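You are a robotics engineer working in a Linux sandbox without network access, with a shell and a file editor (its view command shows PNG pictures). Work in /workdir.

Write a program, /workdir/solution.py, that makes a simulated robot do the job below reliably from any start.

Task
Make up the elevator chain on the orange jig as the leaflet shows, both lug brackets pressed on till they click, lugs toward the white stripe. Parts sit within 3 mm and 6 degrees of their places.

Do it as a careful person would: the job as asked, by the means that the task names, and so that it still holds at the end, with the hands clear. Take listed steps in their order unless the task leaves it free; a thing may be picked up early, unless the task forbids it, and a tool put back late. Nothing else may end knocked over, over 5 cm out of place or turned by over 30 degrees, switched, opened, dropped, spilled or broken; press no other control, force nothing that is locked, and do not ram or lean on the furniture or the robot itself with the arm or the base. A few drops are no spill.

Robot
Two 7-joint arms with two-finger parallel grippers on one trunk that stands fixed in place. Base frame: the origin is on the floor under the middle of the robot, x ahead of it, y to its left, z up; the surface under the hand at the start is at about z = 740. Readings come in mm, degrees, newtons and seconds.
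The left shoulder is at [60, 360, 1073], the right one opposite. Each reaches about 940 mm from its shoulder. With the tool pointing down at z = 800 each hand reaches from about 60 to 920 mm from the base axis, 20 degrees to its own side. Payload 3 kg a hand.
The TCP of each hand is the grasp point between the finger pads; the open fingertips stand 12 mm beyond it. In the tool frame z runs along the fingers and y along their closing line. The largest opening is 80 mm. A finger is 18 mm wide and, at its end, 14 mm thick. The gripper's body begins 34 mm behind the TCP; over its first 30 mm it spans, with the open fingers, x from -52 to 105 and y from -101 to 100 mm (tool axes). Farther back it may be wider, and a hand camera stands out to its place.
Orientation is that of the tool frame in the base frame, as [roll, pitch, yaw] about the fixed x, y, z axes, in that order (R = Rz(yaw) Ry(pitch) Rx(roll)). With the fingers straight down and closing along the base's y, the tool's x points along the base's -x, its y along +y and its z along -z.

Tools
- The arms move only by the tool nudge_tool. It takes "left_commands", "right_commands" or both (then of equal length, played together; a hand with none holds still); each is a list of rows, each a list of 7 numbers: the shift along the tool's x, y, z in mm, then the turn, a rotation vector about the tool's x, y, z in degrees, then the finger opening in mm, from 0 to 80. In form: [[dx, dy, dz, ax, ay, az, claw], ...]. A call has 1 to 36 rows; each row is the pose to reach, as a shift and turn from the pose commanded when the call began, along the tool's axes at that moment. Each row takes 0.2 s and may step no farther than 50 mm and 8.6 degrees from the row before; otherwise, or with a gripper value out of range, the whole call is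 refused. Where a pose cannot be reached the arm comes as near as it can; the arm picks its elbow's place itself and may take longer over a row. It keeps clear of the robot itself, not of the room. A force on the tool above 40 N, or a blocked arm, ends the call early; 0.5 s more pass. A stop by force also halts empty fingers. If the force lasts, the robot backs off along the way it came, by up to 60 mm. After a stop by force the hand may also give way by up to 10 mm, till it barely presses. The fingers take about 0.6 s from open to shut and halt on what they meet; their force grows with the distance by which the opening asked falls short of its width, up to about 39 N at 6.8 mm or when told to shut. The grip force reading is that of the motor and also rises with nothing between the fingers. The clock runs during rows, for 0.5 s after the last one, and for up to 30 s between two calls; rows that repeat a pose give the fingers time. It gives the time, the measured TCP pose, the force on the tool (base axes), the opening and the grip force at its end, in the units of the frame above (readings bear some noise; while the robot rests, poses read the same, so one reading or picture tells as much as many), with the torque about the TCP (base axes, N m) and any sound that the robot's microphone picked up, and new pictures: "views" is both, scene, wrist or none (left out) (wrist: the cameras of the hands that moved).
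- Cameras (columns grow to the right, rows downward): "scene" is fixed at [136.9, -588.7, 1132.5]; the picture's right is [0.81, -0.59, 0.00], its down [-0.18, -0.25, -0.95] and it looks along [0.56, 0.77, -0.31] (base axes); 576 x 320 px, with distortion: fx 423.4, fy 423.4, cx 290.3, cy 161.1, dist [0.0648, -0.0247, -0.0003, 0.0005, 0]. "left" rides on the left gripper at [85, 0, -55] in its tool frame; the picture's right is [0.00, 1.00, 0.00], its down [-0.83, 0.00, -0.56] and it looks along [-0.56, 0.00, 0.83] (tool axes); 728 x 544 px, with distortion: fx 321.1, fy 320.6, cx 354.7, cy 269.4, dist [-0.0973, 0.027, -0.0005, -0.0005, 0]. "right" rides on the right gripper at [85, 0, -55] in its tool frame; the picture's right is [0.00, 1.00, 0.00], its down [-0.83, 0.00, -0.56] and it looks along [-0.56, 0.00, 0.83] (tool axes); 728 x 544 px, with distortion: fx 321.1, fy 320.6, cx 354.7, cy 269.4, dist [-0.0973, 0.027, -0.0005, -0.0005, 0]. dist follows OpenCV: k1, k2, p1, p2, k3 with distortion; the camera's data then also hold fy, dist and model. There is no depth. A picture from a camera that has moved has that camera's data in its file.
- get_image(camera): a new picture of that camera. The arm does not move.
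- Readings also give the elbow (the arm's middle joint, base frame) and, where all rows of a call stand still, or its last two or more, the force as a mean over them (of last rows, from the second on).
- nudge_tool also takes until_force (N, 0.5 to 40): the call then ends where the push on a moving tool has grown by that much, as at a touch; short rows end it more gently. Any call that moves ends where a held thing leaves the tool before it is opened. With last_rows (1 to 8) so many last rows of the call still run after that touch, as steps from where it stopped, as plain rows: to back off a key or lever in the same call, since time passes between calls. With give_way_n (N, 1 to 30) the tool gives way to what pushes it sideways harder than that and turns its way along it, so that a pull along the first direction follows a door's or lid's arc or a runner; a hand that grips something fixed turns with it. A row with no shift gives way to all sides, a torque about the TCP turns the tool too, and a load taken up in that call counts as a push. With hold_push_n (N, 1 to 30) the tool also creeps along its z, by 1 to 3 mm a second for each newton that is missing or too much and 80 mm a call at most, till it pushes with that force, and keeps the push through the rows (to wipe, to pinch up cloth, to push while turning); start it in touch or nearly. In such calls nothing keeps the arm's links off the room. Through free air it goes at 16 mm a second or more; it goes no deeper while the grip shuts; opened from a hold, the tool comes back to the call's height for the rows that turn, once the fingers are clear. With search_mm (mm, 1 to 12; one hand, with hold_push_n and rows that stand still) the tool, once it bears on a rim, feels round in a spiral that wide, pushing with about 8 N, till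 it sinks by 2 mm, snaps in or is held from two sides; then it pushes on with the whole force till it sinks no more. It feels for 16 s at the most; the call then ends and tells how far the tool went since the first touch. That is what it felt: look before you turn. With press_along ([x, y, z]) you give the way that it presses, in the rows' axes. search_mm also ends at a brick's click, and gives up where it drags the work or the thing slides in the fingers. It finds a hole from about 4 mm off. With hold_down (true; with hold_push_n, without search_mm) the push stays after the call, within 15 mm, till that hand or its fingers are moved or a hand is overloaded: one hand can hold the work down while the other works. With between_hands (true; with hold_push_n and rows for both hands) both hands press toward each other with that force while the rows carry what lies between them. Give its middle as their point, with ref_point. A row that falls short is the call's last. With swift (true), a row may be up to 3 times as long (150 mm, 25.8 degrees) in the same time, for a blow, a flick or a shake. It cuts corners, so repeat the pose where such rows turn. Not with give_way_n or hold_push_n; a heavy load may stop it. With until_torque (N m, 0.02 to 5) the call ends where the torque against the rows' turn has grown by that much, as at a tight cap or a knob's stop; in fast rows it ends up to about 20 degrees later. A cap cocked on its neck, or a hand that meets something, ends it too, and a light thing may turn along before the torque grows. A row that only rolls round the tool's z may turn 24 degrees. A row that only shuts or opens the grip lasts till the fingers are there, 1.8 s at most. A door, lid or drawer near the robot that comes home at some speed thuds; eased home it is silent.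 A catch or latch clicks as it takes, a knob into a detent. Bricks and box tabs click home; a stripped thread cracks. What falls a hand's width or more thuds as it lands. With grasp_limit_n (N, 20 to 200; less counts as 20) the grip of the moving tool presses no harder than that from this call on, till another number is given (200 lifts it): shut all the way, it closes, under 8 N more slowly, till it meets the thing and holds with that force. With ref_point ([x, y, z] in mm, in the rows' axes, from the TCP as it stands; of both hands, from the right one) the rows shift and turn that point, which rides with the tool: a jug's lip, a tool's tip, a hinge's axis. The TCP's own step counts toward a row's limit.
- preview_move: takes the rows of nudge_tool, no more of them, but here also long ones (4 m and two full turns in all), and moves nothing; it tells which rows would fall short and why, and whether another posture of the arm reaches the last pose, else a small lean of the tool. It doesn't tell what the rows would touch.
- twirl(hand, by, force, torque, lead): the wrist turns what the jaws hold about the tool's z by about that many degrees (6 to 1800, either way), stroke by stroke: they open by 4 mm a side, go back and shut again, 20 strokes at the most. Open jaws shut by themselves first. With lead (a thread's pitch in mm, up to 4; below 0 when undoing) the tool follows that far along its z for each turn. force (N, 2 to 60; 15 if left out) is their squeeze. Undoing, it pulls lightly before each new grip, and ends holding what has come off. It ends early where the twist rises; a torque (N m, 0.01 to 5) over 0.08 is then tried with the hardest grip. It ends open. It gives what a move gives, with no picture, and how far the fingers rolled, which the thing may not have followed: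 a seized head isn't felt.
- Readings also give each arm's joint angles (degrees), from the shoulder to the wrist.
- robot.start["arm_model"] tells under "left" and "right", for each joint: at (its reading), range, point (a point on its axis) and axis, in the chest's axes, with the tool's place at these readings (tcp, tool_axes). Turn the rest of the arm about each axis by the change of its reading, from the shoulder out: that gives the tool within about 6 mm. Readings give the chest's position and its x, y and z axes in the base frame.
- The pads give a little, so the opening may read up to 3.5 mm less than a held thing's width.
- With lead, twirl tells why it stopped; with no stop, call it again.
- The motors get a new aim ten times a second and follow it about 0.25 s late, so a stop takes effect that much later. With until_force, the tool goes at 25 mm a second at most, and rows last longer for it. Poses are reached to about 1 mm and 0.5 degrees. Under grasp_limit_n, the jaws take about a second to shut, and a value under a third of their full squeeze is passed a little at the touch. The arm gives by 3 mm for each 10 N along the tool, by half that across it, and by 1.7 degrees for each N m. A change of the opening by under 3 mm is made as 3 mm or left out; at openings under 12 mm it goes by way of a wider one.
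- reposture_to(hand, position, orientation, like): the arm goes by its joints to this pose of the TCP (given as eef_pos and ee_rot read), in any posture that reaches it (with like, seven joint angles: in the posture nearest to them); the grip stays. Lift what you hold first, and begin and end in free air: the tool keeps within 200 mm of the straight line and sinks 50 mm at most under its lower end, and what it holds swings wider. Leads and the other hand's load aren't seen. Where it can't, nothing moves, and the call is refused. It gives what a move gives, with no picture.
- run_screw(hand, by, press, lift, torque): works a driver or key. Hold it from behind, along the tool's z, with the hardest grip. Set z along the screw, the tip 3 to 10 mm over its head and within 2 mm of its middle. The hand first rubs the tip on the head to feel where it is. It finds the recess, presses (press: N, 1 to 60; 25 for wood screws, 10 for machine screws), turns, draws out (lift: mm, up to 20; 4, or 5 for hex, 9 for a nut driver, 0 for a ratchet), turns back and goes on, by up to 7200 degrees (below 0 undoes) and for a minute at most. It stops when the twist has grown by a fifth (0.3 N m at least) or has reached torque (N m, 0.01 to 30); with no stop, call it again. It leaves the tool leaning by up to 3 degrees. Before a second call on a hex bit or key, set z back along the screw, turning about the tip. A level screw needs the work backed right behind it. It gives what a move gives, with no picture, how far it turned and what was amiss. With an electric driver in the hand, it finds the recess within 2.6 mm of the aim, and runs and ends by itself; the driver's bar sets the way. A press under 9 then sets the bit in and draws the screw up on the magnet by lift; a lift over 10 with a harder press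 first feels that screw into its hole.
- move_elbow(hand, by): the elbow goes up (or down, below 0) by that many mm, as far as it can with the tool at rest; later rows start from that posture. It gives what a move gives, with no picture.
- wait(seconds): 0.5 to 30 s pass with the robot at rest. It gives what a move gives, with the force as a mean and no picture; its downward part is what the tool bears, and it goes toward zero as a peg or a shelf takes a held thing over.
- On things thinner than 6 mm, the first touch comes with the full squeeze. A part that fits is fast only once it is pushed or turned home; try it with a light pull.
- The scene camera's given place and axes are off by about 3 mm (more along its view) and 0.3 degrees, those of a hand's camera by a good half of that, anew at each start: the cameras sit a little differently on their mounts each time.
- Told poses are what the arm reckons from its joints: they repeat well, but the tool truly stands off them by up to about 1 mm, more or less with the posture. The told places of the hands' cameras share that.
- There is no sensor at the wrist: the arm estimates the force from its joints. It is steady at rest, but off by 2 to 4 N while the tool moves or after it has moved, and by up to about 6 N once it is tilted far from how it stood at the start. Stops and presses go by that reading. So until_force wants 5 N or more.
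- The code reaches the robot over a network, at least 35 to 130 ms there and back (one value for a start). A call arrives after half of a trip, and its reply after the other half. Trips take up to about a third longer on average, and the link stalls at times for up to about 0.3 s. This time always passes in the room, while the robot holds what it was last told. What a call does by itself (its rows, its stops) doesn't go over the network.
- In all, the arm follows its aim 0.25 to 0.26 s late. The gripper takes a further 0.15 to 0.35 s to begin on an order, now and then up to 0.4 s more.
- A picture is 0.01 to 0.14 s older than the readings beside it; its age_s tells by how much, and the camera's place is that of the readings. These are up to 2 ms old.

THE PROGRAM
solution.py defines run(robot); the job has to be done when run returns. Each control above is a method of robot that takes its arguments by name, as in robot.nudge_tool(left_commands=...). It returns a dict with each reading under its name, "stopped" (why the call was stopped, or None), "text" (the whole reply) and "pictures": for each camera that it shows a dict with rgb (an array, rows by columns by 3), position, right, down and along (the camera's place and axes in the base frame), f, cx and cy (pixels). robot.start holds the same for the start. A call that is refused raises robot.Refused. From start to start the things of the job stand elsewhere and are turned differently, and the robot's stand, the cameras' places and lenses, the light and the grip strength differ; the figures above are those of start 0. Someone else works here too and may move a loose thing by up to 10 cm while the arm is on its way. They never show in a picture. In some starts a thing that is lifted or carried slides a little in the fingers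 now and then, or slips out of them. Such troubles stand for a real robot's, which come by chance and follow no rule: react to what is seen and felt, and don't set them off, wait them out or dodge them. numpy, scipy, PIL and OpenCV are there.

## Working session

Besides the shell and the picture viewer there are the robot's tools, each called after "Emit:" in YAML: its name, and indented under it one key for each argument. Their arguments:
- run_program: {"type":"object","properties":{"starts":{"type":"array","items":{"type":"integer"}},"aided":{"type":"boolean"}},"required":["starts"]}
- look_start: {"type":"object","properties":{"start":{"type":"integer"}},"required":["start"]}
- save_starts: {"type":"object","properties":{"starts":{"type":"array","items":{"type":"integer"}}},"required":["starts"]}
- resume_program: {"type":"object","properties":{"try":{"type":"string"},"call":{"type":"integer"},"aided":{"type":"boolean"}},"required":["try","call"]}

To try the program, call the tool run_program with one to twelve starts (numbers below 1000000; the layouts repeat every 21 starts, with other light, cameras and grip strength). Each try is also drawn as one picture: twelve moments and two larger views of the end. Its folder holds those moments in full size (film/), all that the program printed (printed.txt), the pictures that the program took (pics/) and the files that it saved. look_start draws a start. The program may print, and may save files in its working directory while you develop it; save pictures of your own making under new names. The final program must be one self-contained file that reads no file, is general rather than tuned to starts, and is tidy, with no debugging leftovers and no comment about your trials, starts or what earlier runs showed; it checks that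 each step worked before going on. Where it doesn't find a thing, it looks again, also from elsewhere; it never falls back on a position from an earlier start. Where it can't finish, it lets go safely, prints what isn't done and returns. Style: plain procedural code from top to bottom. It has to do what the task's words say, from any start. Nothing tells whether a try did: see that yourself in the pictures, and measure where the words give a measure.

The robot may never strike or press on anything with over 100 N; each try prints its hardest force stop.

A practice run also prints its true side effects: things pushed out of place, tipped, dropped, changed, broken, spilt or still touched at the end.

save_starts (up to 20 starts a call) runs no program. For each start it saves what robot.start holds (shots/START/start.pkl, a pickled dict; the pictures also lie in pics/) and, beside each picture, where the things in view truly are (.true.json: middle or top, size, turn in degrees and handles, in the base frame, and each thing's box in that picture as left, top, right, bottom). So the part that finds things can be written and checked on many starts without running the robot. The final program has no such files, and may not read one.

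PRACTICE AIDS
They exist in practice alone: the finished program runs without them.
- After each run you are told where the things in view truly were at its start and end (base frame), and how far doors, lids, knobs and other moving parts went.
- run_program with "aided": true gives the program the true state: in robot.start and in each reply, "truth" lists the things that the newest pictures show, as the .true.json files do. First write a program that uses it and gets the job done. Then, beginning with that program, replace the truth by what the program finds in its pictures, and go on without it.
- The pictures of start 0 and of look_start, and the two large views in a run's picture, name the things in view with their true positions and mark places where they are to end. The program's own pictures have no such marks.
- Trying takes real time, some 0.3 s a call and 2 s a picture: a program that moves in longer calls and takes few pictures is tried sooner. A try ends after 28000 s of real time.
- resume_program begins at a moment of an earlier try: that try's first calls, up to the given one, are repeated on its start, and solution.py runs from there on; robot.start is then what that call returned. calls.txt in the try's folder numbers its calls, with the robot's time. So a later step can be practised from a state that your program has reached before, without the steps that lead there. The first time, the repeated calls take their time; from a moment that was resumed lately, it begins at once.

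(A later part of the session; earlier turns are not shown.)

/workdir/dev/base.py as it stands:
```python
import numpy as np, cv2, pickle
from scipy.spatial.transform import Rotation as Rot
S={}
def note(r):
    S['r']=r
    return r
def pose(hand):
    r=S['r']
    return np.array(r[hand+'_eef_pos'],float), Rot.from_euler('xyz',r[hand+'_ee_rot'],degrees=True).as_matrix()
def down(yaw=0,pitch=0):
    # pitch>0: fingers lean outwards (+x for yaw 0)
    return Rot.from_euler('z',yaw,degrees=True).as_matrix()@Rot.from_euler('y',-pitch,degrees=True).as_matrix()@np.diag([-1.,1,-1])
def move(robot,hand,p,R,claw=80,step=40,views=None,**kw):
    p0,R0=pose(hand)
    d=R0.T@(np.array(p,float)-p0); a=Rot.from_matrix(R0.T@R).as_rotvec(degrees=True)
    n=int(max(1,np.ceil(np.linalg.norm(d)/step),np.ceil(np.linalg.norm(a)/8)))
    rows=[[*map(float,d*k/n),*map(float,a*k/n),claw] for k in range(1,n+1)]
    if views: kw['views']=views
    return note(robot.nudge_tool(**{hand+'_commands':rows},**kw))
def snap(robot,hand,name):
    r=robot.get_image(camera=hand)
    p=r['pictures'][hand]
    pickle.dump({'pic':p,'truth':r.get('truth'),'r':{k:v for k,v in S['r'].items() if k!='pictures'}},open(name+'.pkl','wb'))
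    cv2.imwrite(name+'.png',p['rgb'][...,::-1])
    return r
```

View /tmp/l0.png

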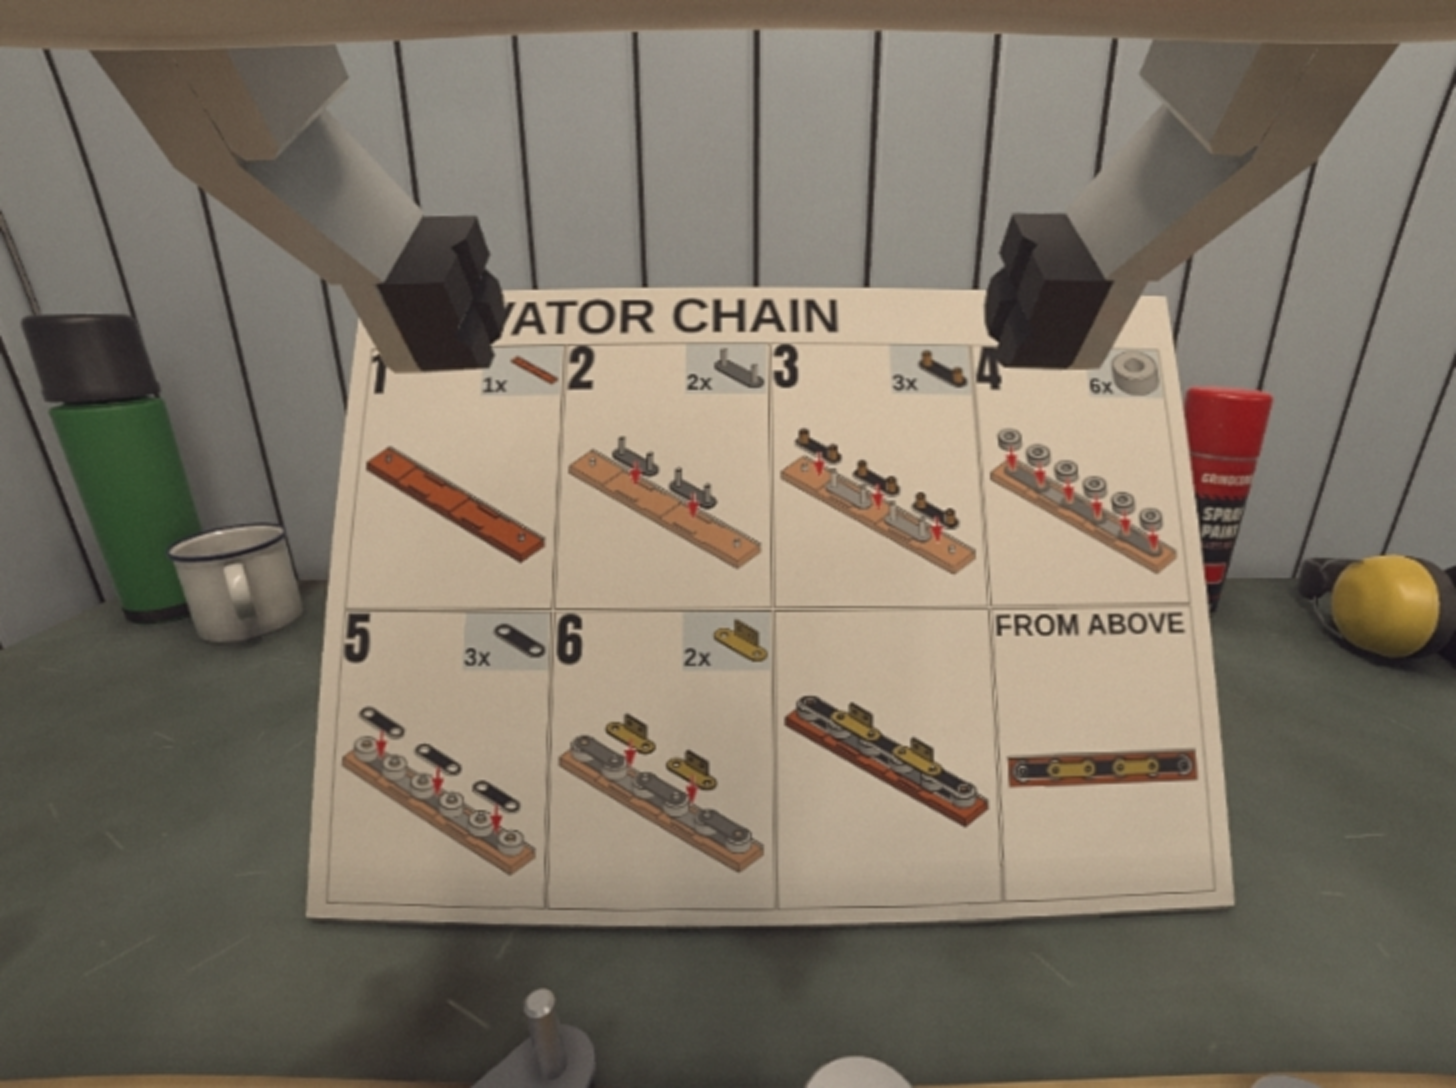

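View /tmp/l3.png

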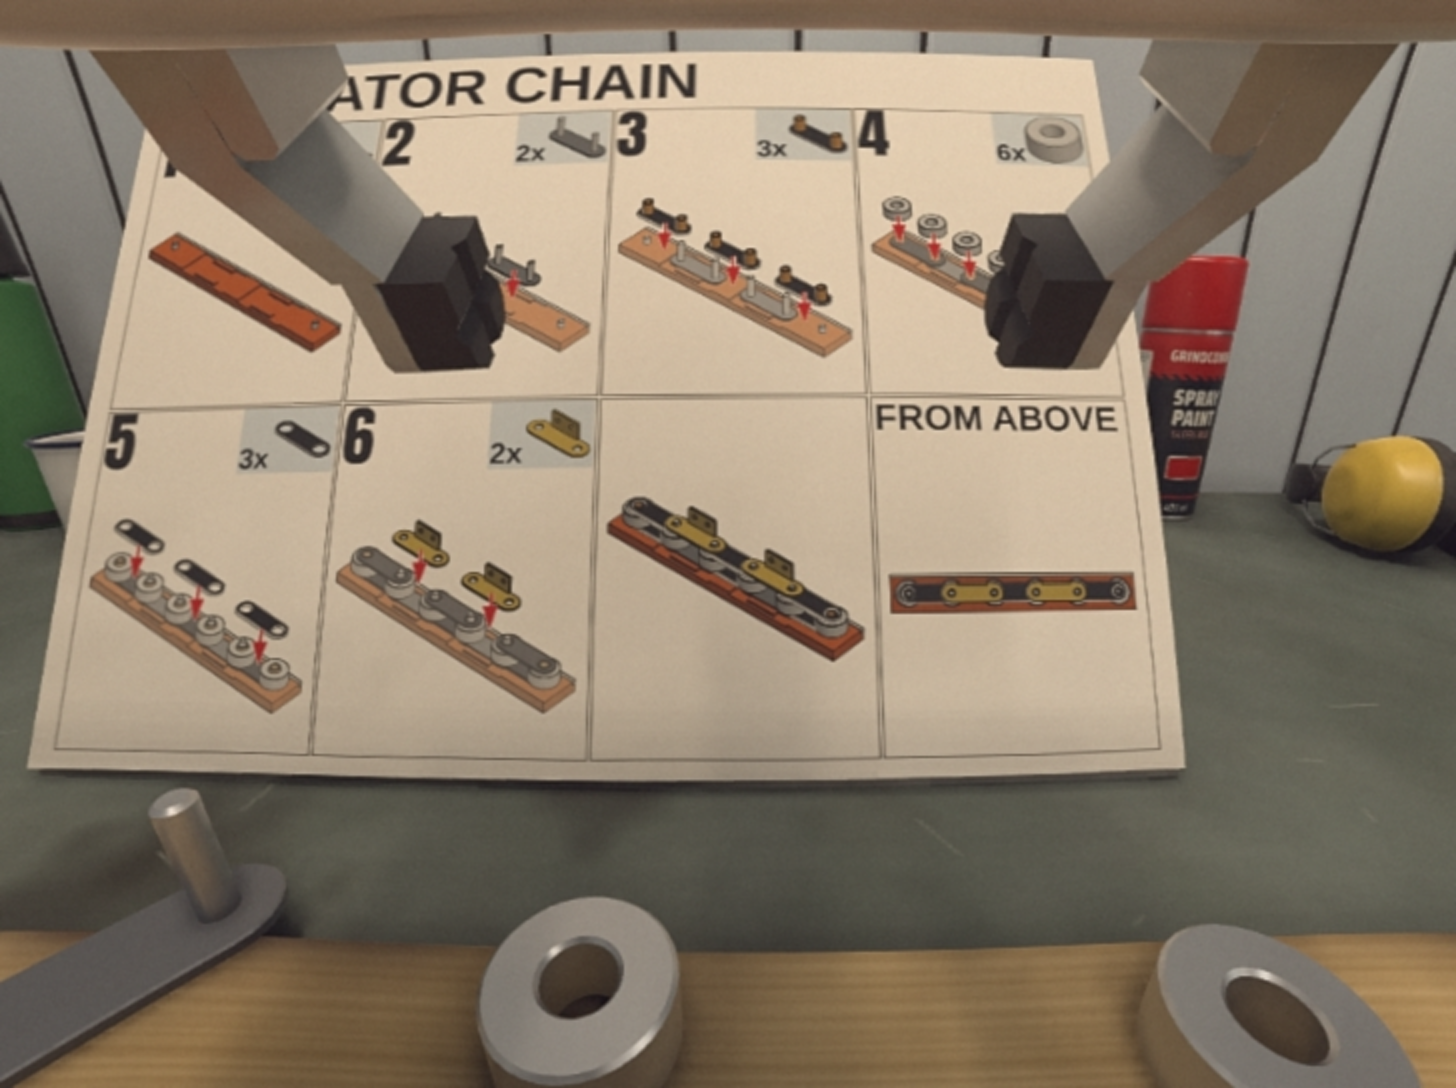

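```bash
cd /workdir/runs/003_start0; python3 -c "
import cv2,numpy as np
for n in ['l5','l6','l7','r0','r1','r2','r3','r4','r5']:
    im=cv2.imread(n+'.png')[::-1,::-1]
    cv2.imwrite('/tmp/'+n+'.png',cv2.resize(im,None,fx=2,fy=2,interpolation=cv2.INTER_CUBIC))
"
```

```text
(no output)
```

View /tmp/l6.png

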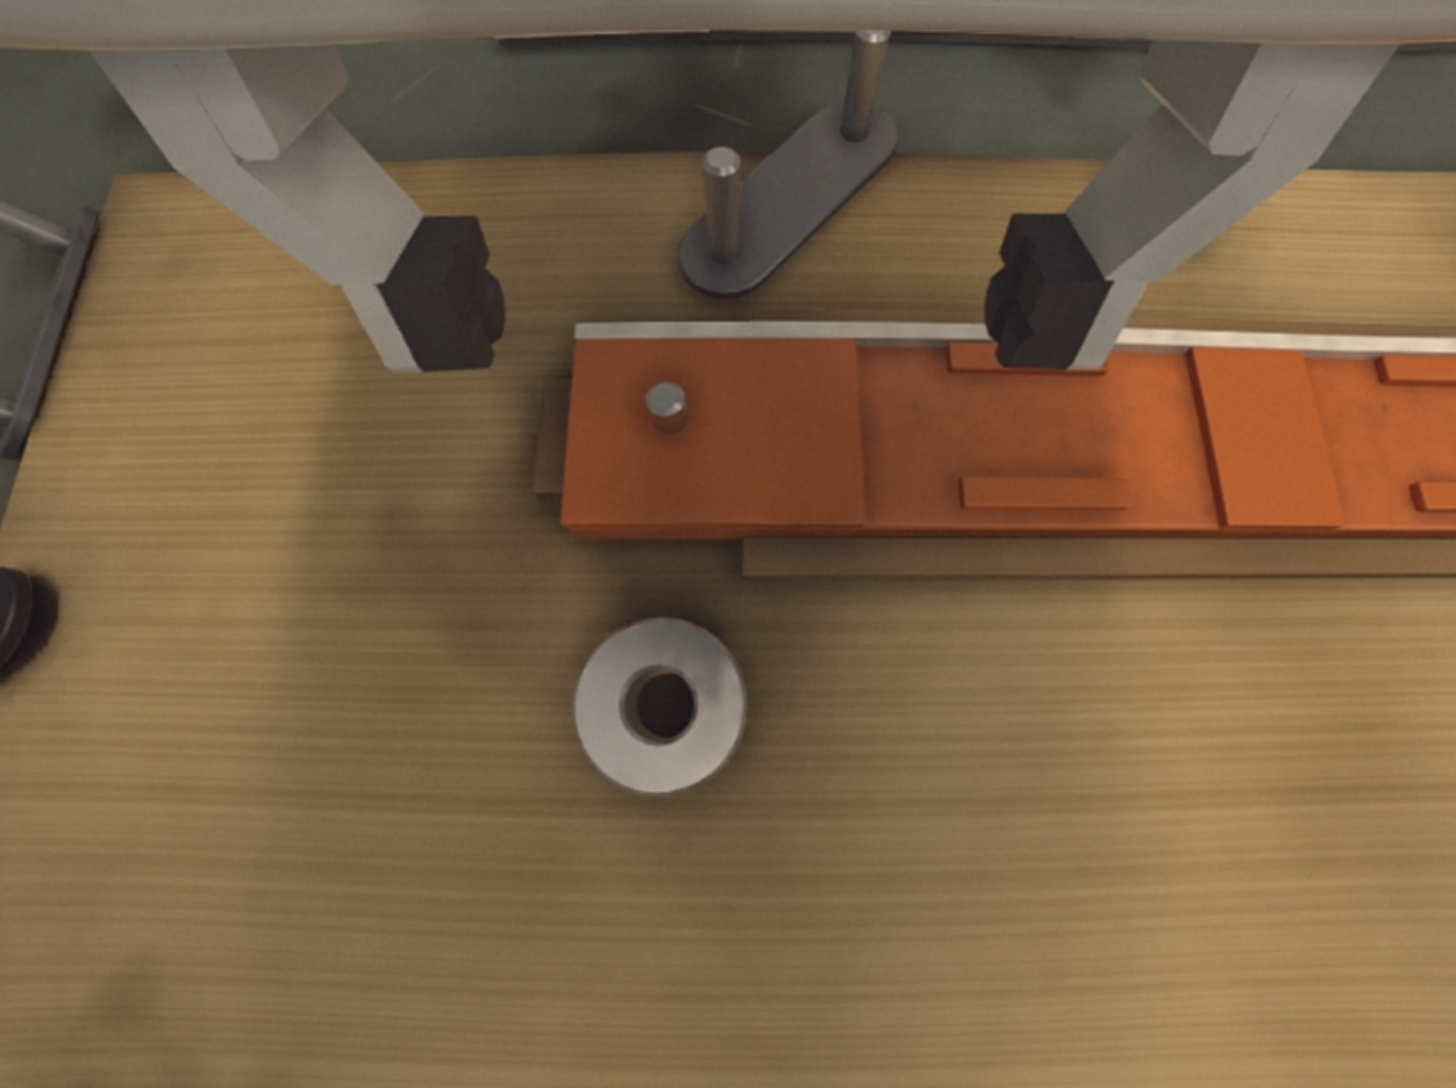

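View /tmp/r0.png

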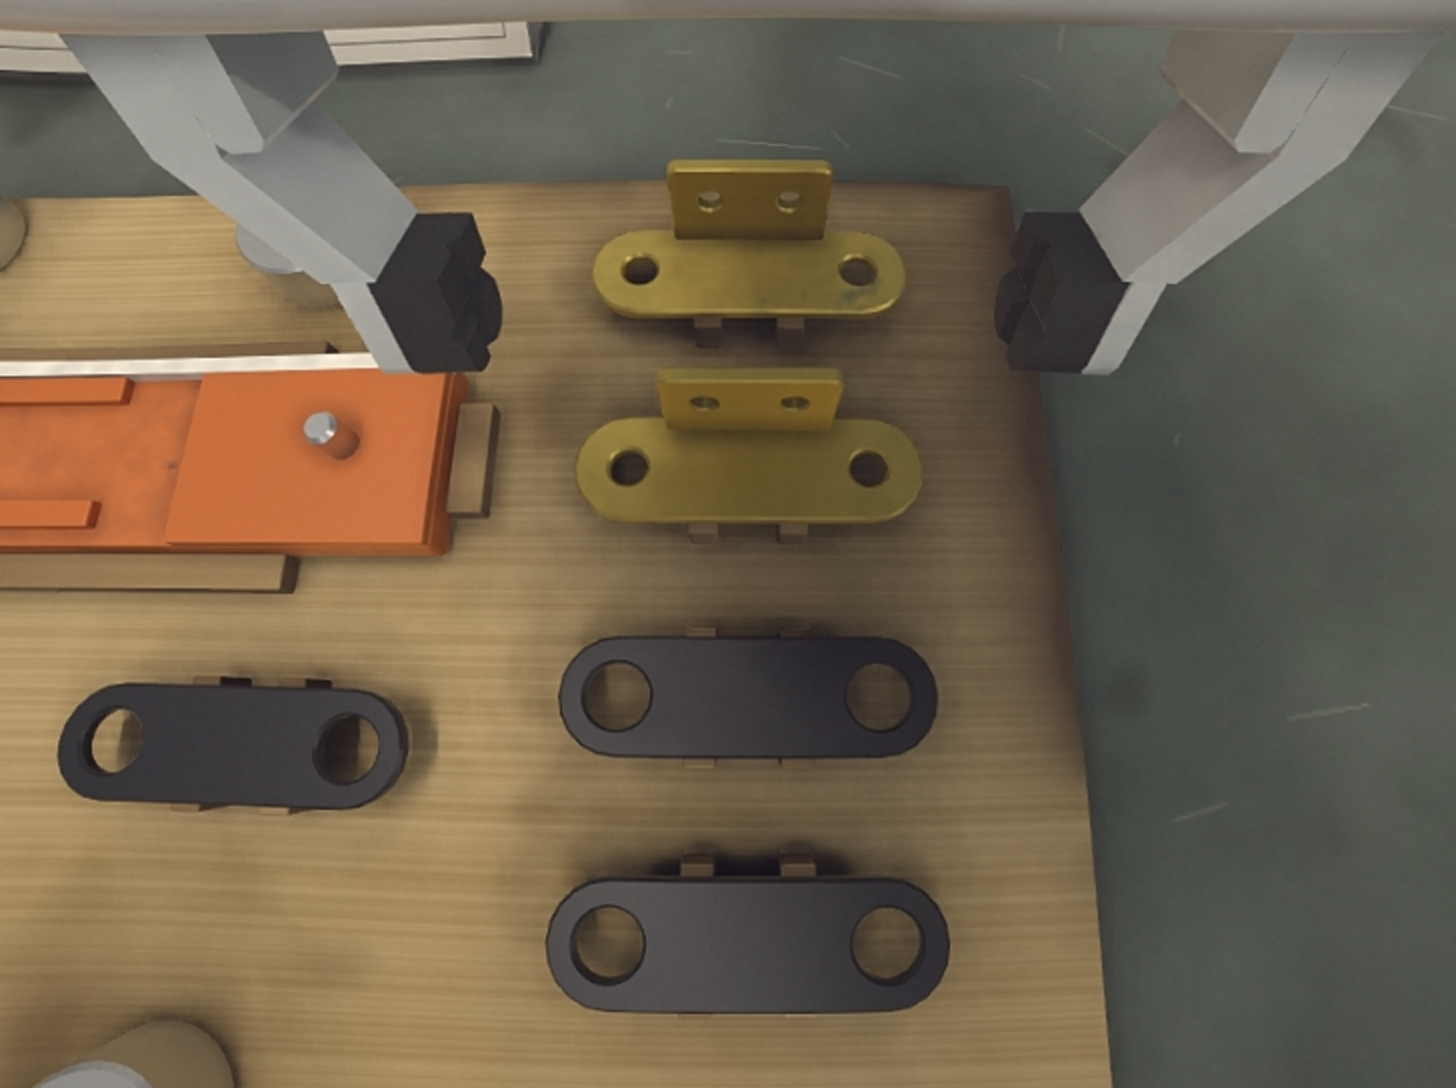

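View /tmp/r3.png

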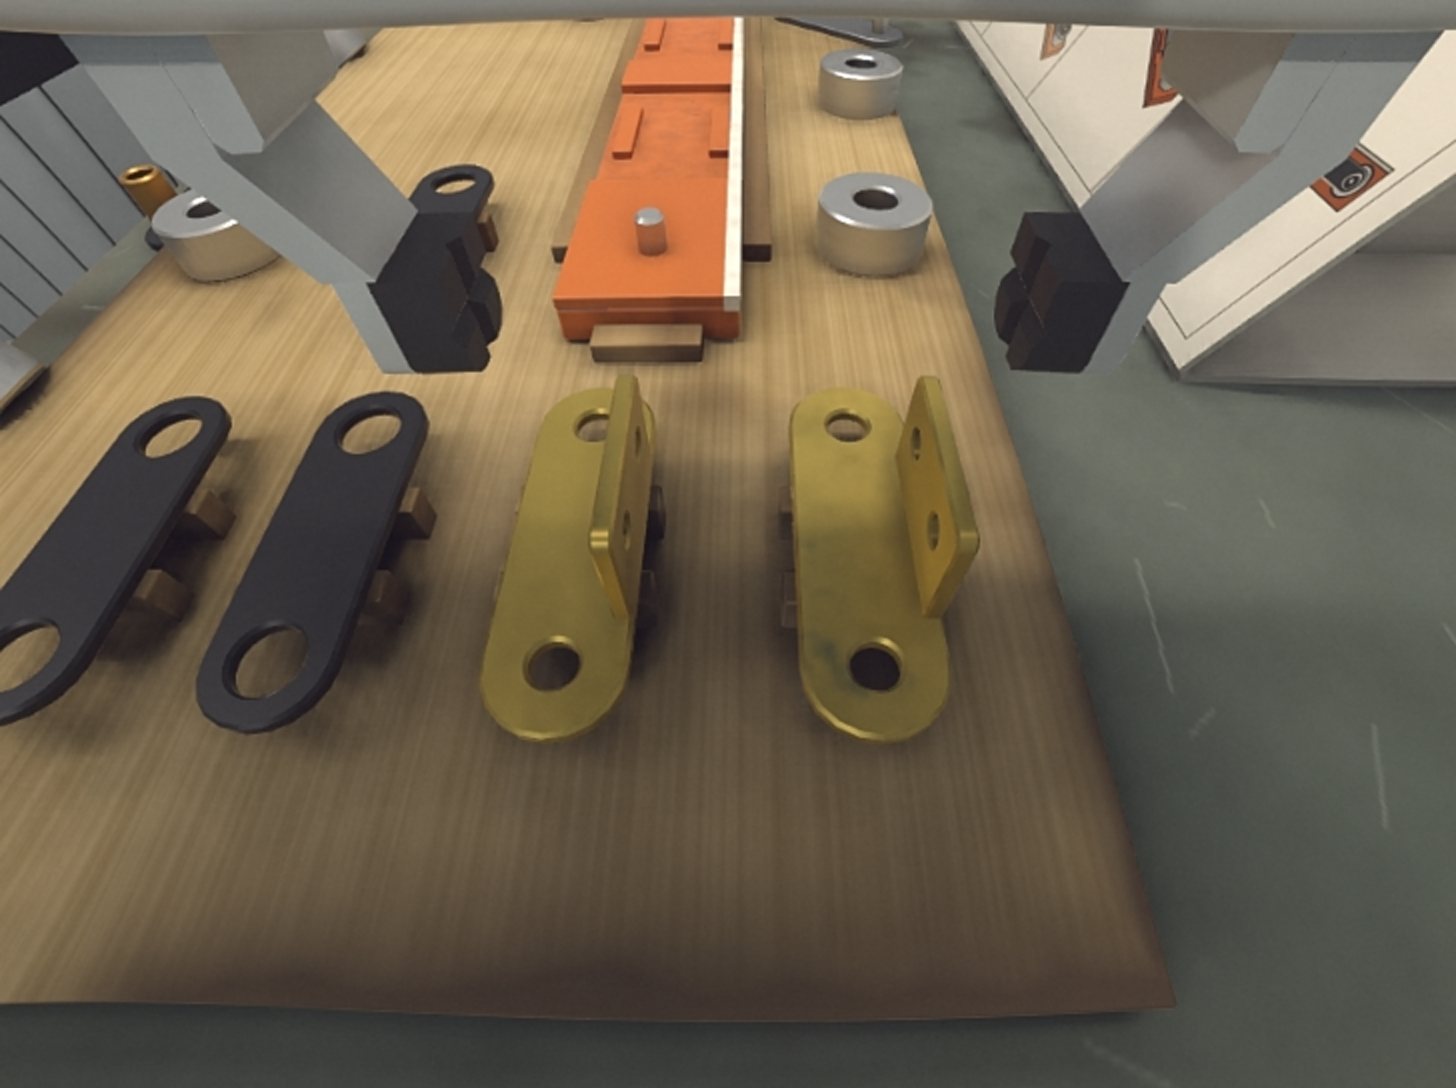

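View /tmp/r5.png

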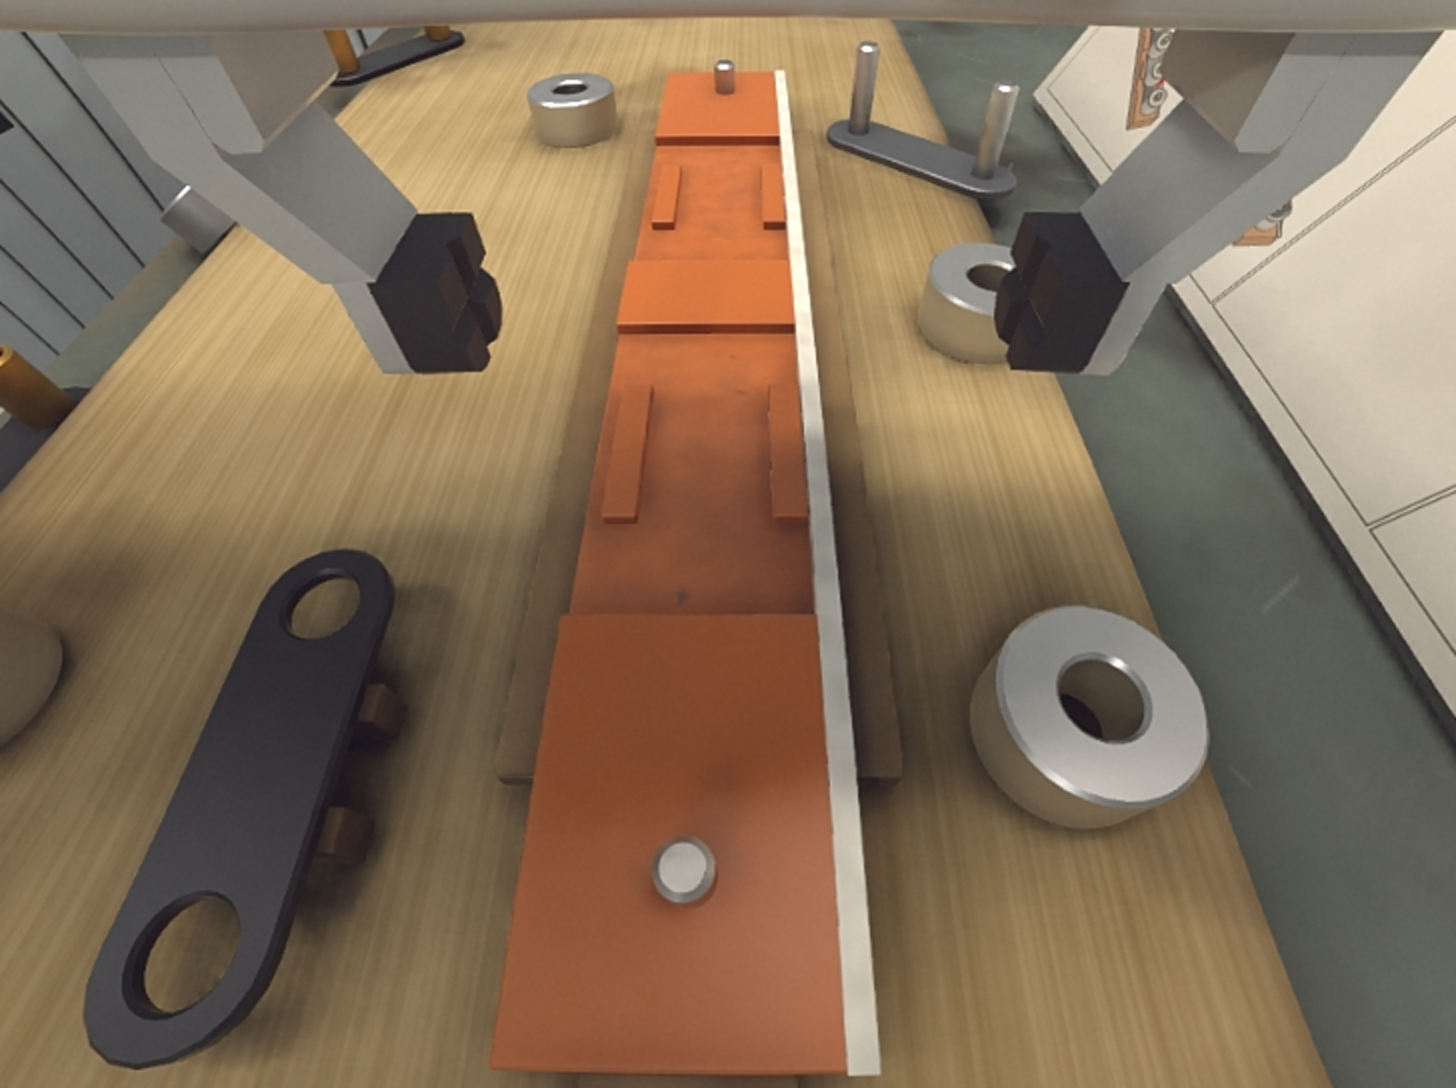

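```bash
cd /workdir; python3 -c "
import cv2,numpy as np
ims=[cv2.imread(f'shots/{s}/pics/000_left.png')[::-1,::-1][120:520] for s in range(20)]
ims=[cv2.resize(i,None,fx=0.55,fy=0.55,interpolation=cv2.INTER_AREA) for i in ims]
cv2.imwrite('/tmp/m.png',np.vstack([np.hstack(ims[i*4:i*4+4]) for i in range(5)]))
"; cat > /tmp/c.py <<'E'
import pickle,numpy as np
from scipy.spatial.transform import Rotation as Rot
for s in range(20):
    d=pickle.load(open(f'shots/{s}/start.pkl','rb'))
    o=[]
    for h in ['left','right']:
        p=d['pictures'][h]; R=Rot.from_euler('xyz',d[h+'_ee_rot'],degrees=True).as_matrix()
        C=np.array([p['right'],p['down'],p['along']]).T
        o.append(f"{(R.T@(p['position']-d[h+'_eef_pos'])).round(1)} {Rot.from_matrix(R.T@C).as_euler('xyz',degrees=True).round(2)} f{p['f']} {p['cx']} {p['cy']} {p['dist'][:2]}")
    print(s,*o,d['chest position'])
E
python3 /tmp/c.py
```

```text
0 [ 86.2  -0.3 -54.7] [-34.2   -0.1   90.04] f321.1 354.7 269.4 [-0.0973  0.027 ] [ 84.5  -0.6 -54.6] [-34.17  -0.09  89.99] f321.1 354.7 269.4 [-0.0973  0.027 ] [0.1, 0.1, 1072.9]
1 [ 86.    0.4 -55.2] [-3.414e+01 -4.000e-02  9.003e+01] f321.1 354.7 269.4 [-0.0973  0.027 ] [ 85.7  -1.1 -53.9] [-3.417e+01 -3.000e-02  9.009e+01] f321.1 354.7 269.4 [-0.0973  0.027 ] [-0.0, 0.0, 1073.1]
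2 [ 84.9  -1.4 -55. ] [-3.420e+01 -6.000e-02  9.004e+01] f321.1 354.7 269.4 [-0.0973  0.027 ] [ 84.5   0.8 -54.6] [-3.421e+01 -4.000e-02  8.997e+01] f321.1 354.7 269.4 [-0.0973  0.027 ] [-0.0, 0.0, 1072.9]
3 [ 84.8   1.4 -55.1] [-34.21   0.    89.95] f321.1 354.7 269.4 [-0.0973  0.027 ] [ 85.7  -0.4 -54.7] [-3.422e+01 -3.000e-02  8.996e+01] f321.1 354.7 269.4 [-0.0973  0.027 ] [-0.1, -0.1, 1073.2]
4 [ 86.5   0.5 -54.9] [-3.415e+01  1.000e-02  9.003e+01] f321.1 354.7 269.4 [-0.0973  0.027 ] [ 84.4  -1.1 -54.3] [-3.413e+01  3.000e-02  9.004e+01] f321.1 354.7 269.4 [-0.0973  0.027 ] [-0.1, 0.0, 1073.0]
5 [ 84.8   1.5 -55.1] [-3.419e+01  3.000e-02  9.005e+01] f321.1 354.7 269.4 [-0.0973  0.027 ] [ 86.1  -0.3 -54.5] [-3.419e+01 -2.000e-02  9.008e+01] f321.1 354.7 269.4 [-0.0973  0.027 ] [0.2, -0.0, 1072.8]
6 [ 83.4  -0.9 -55.1] [-3.422e+01  5.000e-02  8.999e+01] f321.1 354.7 269.4 [-0.0973  0.027 ] [ 85.5   1.1 -54.4] [-3.427e+01  4.000e-02  8.996e+01] f321.1 354.7 269.4 [-0.0973  0.027 ] [0.0, 0.0, 1072.7]
7 [ 86.1   0.6 -54.8] [-34.21   0.1   89.93] f321.1 354.7 269.4 [-0.0973  0.027 ] [ 84.7  -0.8 -54.8] [-3.425e+01  4.000e-02  8.999e+01] f321.1 354.7 269.4 [-0.0973  0.027 ] [0.1, 0.0, 1073.0]
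8 [ 83.7  -0.4 -55.1] [-34.26  -0.1   89.98] f321.1 354.7 269.4 [-0.0973  0.027 ] [ 85.9   0.5 -54.3] [-3.426e+01 -8.000e-02  9.007e+01] f321.1 354.7 269.4 [-0.0973  0.027 ] [0.1, 0.0, 1073.0]
9 [ 86.    0.8 -55.1] [-3.420e+01  3.000e-02  9.002e+01] f321.1 354.7 269.4 [-0.0973  0.027 ] [ 85.   -0.7 -54.8] [-3.415e+01 -6.000e-02  9.001e+01] f321.1 354.7 269.4 [-0.0973  0.027 ] [-0.0, -0.0, 1073.0]
10 [ 86.5  -0.2 -55.2] [-3.422e+01 -5.000e-02  9.005e+01] f321.1 354.7 269.4 [-0.0973  0.027 ] [ 84.   -0.4 -54.6] [-3.421e+01 -6.000e-02  9.003e+01] f321.1 354.7 269.4 [-0.0973  0.027 ] [0.0, 0.1, 1073.0]
11 [ 85.8  -1.  -55. ] [-3.420e+01  1.000e-02  8.991e+01] f321.1 354.7 269.4 [-0.0973  0.027 ] [ 84.6   0.6 -54.6] [-3.418e+01 -3.000e-02  9.001e+01] f321.1 354.7 269.4 [-0.0973  0.027 ] [-0.0, 0.0, 1073.0]
12 [ 85.9  -0.9 -55.2] [-3.424e+01  2.000e-02  8.998e+01] f321.1 354.7 269.4 [-0.0973  0.027 ] [ 83.7   0.3 -54.6] [-3.418e+01  4.000e-02  8.992e+01] f321.1 354.7 269.4 [-0.0973  0.027 ] [0.2, -0.1, 1072.9]
13 [ 86.    0.6 -55.1] [-3.425e+01  4.000e-02  8.982e+01] f321.1 354.7 269.4 [-0.0973  0.027 ] [ 85.2  -0.6 -54.8] [-3.425e+01  4.000e-02  8.991e+01] f321.1 354.7 269.4 [-0.0973  0.027 ] [0.2, -0.0, 1073.0]
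14 [ 84.6  -1.5 -55. ] [-34.31   0.14  89.95] f321.1 354.7 269.4 [-0.0973  0.027 ] [ 84.8   1.  -54.4] [-34.25   0.12  89.95] f321.1 354.7 269.4 [-0.0973  0.027 ] [0.1, -0.1, 1073.1]
15 [ 86.2  -0.3 -54.9] [-34.21   0.    89.97] f321.1 354.7 269.4 [-0.0973  0.027 ] [ 84.5  -1.  -54.7] [-3.412e+01 -4.000e-02  9.003e+01] f321.1 354.7 269.4 [-0.0973  0.027 ] [0.1, -0.0, 1072.8]
16 [ 83.6   1.5 -55.1] [-34.24   0.1   90.  ] f321.1 354.7 269.4 [-0.0973  0.027 ] [ 86.5  -0.2 -54.2] [-34.27   0.15  90.  ] f321.1 354.7 269.4 [-0.0973  0.027 ] [-0.1, 0.0, 1073.1]
17 [ 86.    1.5 -55.2] [-3.425e+01 -1.000e-02  9.008e+01] f321.1 354.7 269.4 [-0.0973  0.027 ] [ 85.   -0.9 -54.7] [-3.426e+01  3.000e-02  9.005e+01] f321.1 354.7 269.4 [-0.0973  0.027 ] [-0.0, -0.2, 1072.9]
18 [ 85.4   1.4 -54.8] [-3.433e+01 -1.000e-02  8.993e+01] f321.1 354.7 269.4 [-0.0973  0.027 ] [ 85.4  -0.7 -54.7] [-3.427e+01  3.000e-02  8.993e+01] f321.1 354.7 269.4 [-0.0973  0.027 ] [0.1, -0.0, 1073.0]
19 [ 86.4  -1.3 -55.3] [-3.428e+01  6.000e-02  9.003e+01] f321.1 354.7 269.4 [-0.0973  0.027 ] [ 83.7  -0.2 -54.5] [-3.423e+01  3.000e-02  9.004e+01] f321.1 354.7 269.4 [-0.0973  0.027 ] [0.1, -0.1, 1073.1]
```

View /tmp/m.png

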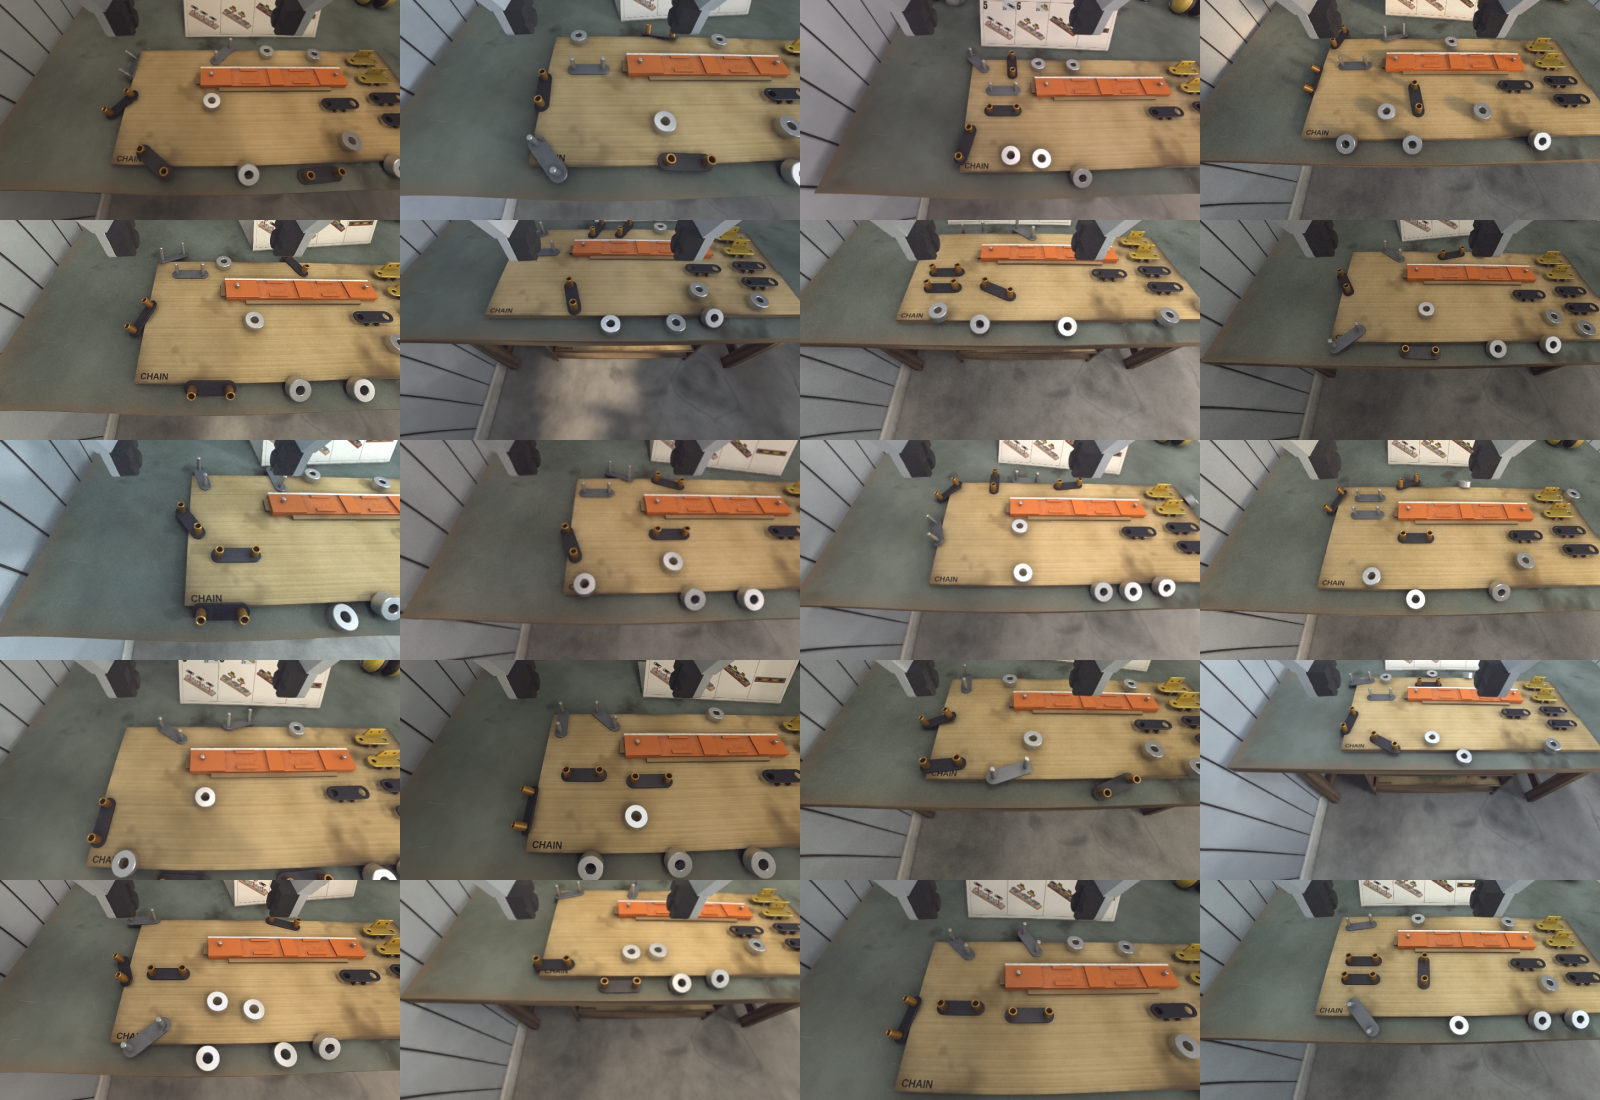

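```bash
cd /workdir; cat > /tmp/c.py <<'E'
import pickle,numpy as np,cv2
np.set_printoptions(suppress=True,linewidth=200)
from scipy.spatial.transform import Rotation as Rot
for n in [f'l{i}' for i in range(9)]+[f'r{i}' for i in range(6)]:
    D=pickle.load(open(f'runs/003_start0/{n}.pkl','rb')); d=D['r'];p=D['pic'];h={'l':'left','r':'right'}[n[0]]
    R=Rot.from_euler('xyz',d[h+'_ee_rot'],degrees=True).as_matrix()
    C=np.array([p['right'],p['down'],p['along']]).T
    print(n,(R.T@(p['position']-d[h+'_eef_pos'])).round(1),(p['position']-d[h+'_eef_pos']-R@[85,0,-55]).round(1),Rot.from_matrix(R.T@C).as_euler('xyz',degrees=True).round(2),d[h+'_eef_pos'],d[h+'_ee_rot'],d[h+'_joint angles'])
print(D['r'].keys())
ims=[]
for s in range(8):
    for h in ['left','right']:
        im=cv2.imread(f'shots/{s}/pics/000_{h}.png')
        im=np.hstack([im[345:450,150:245],im[345:450,465:560]])
        ims.append(cv2.resize(im,None,fx=2,fy=2,interpolation=cv2.INTER_CUBIC))
cv2.imwrite('/tmp/m.png',np.vstack([np.hstack(ims[i*4:i*4+4]) for i in range(4)]))
E
python3 /tmp/c.py
```

```text
l0 [ 86.3   0.4 -55.4] [-1.3  0.4 -0.4] [-34.25  -0.14  90.01] [849.8, 128.5, 999.5] [-179.8, 34.9, 180.0] [18.9, 40.4, -2.9, 81.7, -18.1, 25.3, 31.3]
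l1 [ 85.8  -0.1 -55.5] [-0.9 -0.1 -0.1] [-34.22  -0.05  89.96] [880.4, 62.1, 980.7] [179.8, 35.0, -179.9] [23.2, 54.3, -3.6, 59.9, -17.5, 34.3, 33.9]
l2 [ 85.9  -0.1 -55.5] [-1.  -0.1 -0.1] [-34.18  -0.03  89.94] [880.4, 198.8, 980.0] [179.9, 35.2, 179.6] [11.6, 44.4, -0.6, 78.4, -15.3, 23.3, 23.3]
l3 [ 86.2  -0.2 -55.7] [-1.3 -0.3 -0.1] [-34.12  -0.17  90.02] [870.8, 60.1, 900.5] [179.9, 35.1, -179.8] [25.1, 58.9, -6.7, 63.9, -17.6, 26.0, 37.2]
l4 [ 86.1  -0.3 -55.7] [-1.3 -0.3 -0. ] [-34.13  -0.06  89.98] [869.5, 200.5, 899.1] [-179.9, 35.1, -179.8] [13.2, 49.8, -3.3, 81.4, -16.9, 15.0, 27.0]
l5 [ 86.8  -0.  -55.8] [-1.4 -0.   1.3] [-34.25  -0.09  90.04] [764.1, 132.7, 899.6] [-179.9, -18.2, 179.8] [13.8, 70.6, 8.8, 28.5, -2.8, 98.5, 17.9]
l6 [ 86.2  -0.3 -54.5] [-1.3 -0.3 -0.1] [-34.19  -0.13  90.  ] [759.5, 229.5, 840.3] [-180.0, -20.3, -179.9] [5.4, 61.5, 7.9, 53.9, -3.3, 84.9, 11.5]
l7 [ 86.2  -0.5 -54.3] [-1.3 -0.5 -0.2] [-34.14  -0.13  90.04] [759.1, 129.9, 840.9] [-180.0, -19.7, 179.8] [14.4, 76.9, 8.5, 25.6, -2.4, 96.6, 17.6]
l8 [ 86.1  -0.3 -54.6] [-1.2 -0.3 -0. ] [-34.15  -0.15  90.04] [758.6, 130.1, 840.4] [180.0, -19.8, 179.8] [14.4, 77.0, 8.5, 25.5, -2.4, 96.7, 17.6]
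r0 [ 84.4  -0.7 -54.6] [ 0.4 -0.7 -0.5] [-34.15  -0.06  90.  ] [759.9, -179.7, 851.1] [-179.7, -19.8, -180.0] [12.4, 64.0, 1.8, 47.2, 2.6, 88.1, 12.9]
r1 [ 84.4  -0.4 -54.7] [ 0.4 -0.4 -0.5] [-34.18  -0.11  90.05] [660.4, -179.9, 829.1] [179.6, -20.3, -179.8] [12.9, 42.4, 2.8, 90.1, 4.0, 67.2, 13.0]
r2 [ 86.   -1.  -54.7] [ 1.  -1.  -0.2] [-34.07   0.01  89.96] [660.0, -179.6, 830.3] [-179.9, -0.1, -90.0] [0.7, 34.3, 16.6, 109.7, -15.4, 38.2, -63.2]
r3 [ 85.8  -0.9 -54.6] [ 0.9 -0.8 -0.4] [-34.16   0.01  90.03] [800.1, -180.2, 831.1] [-179.9, -0.2, -90.0] [4.0, 57.0, 14.8, 67.4, -15.0, 57.3, -69.6]
r4 [ 85.4  -0.5 -54.7] [ 0.5 -0.4 -0.3] [-34.19   0.03  90.01] [700.0, -50.6, 831.2] [-180.0, 0.0, -90.2] [12.4, 47.0, 16.6, 86.4, -16.1, 48.9, -55.2]
r5 [ 85.2  -0.7 -54.3] [ 0.7 -0.2 -0.7] [-34.13   0.1   90.  ] [779.8, -0.3, 831.1] [179.9, 0.2, -90.1] [21.3, 74.7, 15.1, 34.3, -15.0, 72.2, -59.9]
dict_keys(['stopped', 'text', 'clock', 'left_eef_pos', 'left_ee_rot', 'left_ft_force', 'left_wrist_torque', 'left_opening', 'left_finger_force', 'left_joint angles', 'left_elbow', 'right_eef_pos', 'right_ee_rot', 'right_ft_force', 'right_wrist_torque', 'right_opening', 'right_finger_force', 'right_joint angles', 'right_elbow', "right joints allow a turn about the tool's z of", 'chest position', 'chest axes', 'truth'])
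```

View /tmp/m.png

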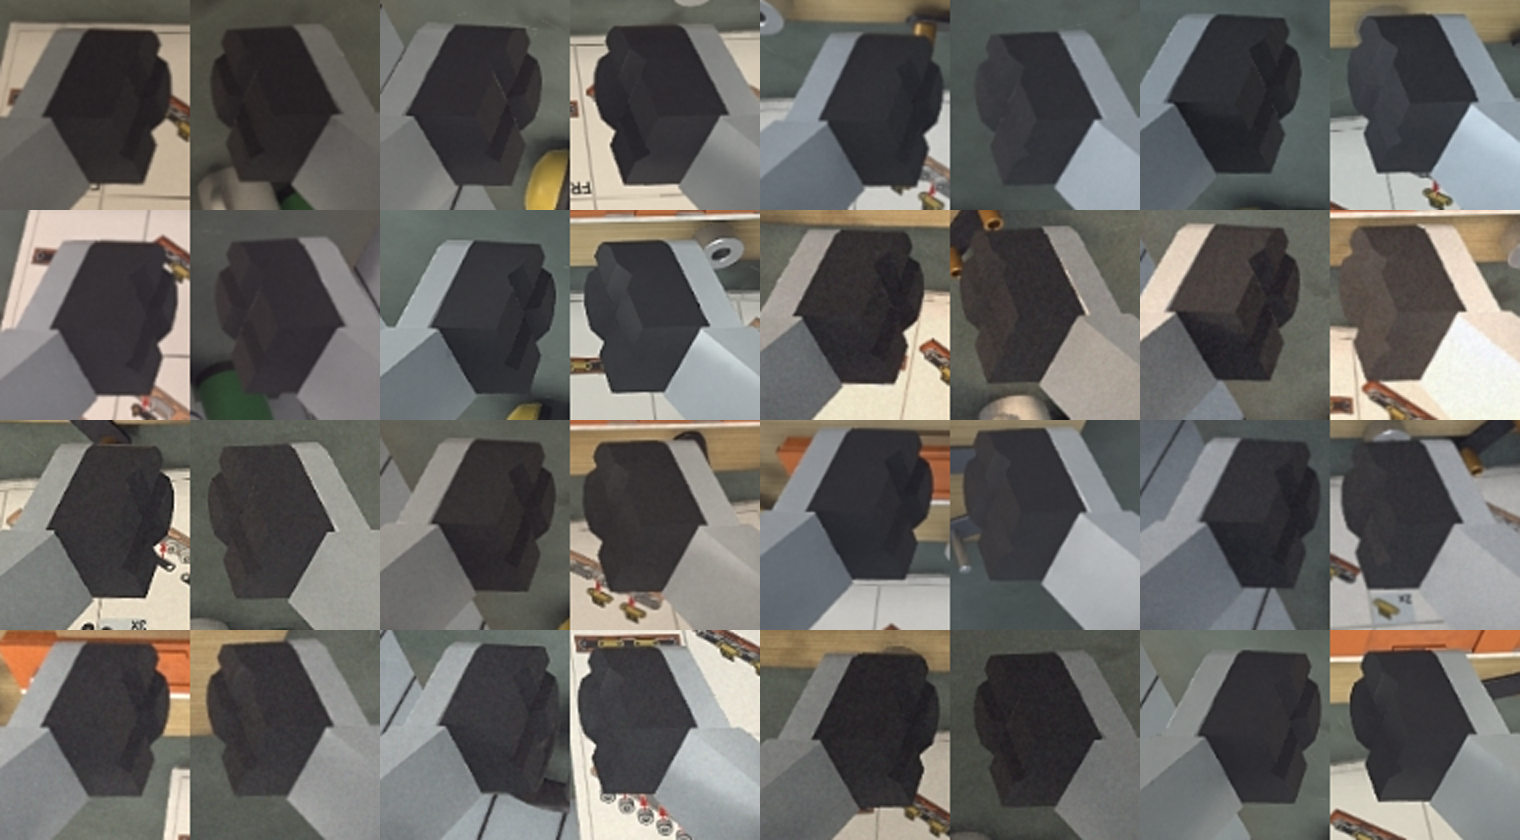

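```bash
cd /workdir; cat dev/base.py > solution.py; cat >> solution.py <<'E'
def run(robot):
    note(robot.start)
    move(robot,'right',[500,-350,1050],down())
    L=[([571,362,840],down(0,0)),([571,362,830],down(52,0)),([571,362,830],down(-38,0)),([610,362,840],down(-38,-25)),
       ([680,249,830],down(0,0)),([680,249,830],down(-90,0)),([780,260,830],down(-90,0)),([780,260,830],down(-45,0)),([780,260,830],down(0,0)),([780,260,830],down(45,0)),([780,260,830],down(90,0)),
       ([780,120,830],down(0,0)),([780,0,830],down(0,0)),([850,215,840],down(0,0)),([850,215,840],down(-41,0)),([816,469,840],down(0,0)),([698,462,840],down(0,0)),([551,185,830],down(0,0)),([544,38,830],down(0,0)),([551,185,830],down(-90,0))]
    for i,(p,R) in enumerate(L):
        r=move(robot,'left',p,R); print(i,r['left_eef_pos'],r['stopped'])
        note(robot.wait(seconds=0.5))
        r=snap(robot,'left',f'l{i}')
    move(robot,'left',[600,400,1000],down())
    L=[([780,-50,830],down(0,0)),([780,-50,830],down(45,0)),([780,-50,830],down(90,0)),([780,-50,830],down(-45,0)),([780,-50,830],down(-90,0)),([780,-180,840],down(0,0)),([690,-180,820],down(0,0)),([690,-50,820],down(0,0))]
    for i,(p,R) in enumerate(L):
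        r=move(robot,'right',p,R); print(i,r['right_eef_pos'],r['stopped'])
        note(robot.wait(seconds=0.5))
        snap(robot,'right',f'r{i}')
    for i,c in enumerate([60,40,29,15,0]):
        move(robot,'right',[620,60,830],down(),claw=c); note(robot.wait(seconds=1.5)); print(c,S['r']['right_opening'],S['r']['right_finger_force']);snap(robot,'right',f'f{i}')
    r=robot.preview_move(right_commands=[[-200,200,0,0,0,0,80]]); print(r)
    r=robot.preview_move(right_commands=[[-100,0,0,0,0,0,80]]); print(r)
E
```

```text
(no output)
```

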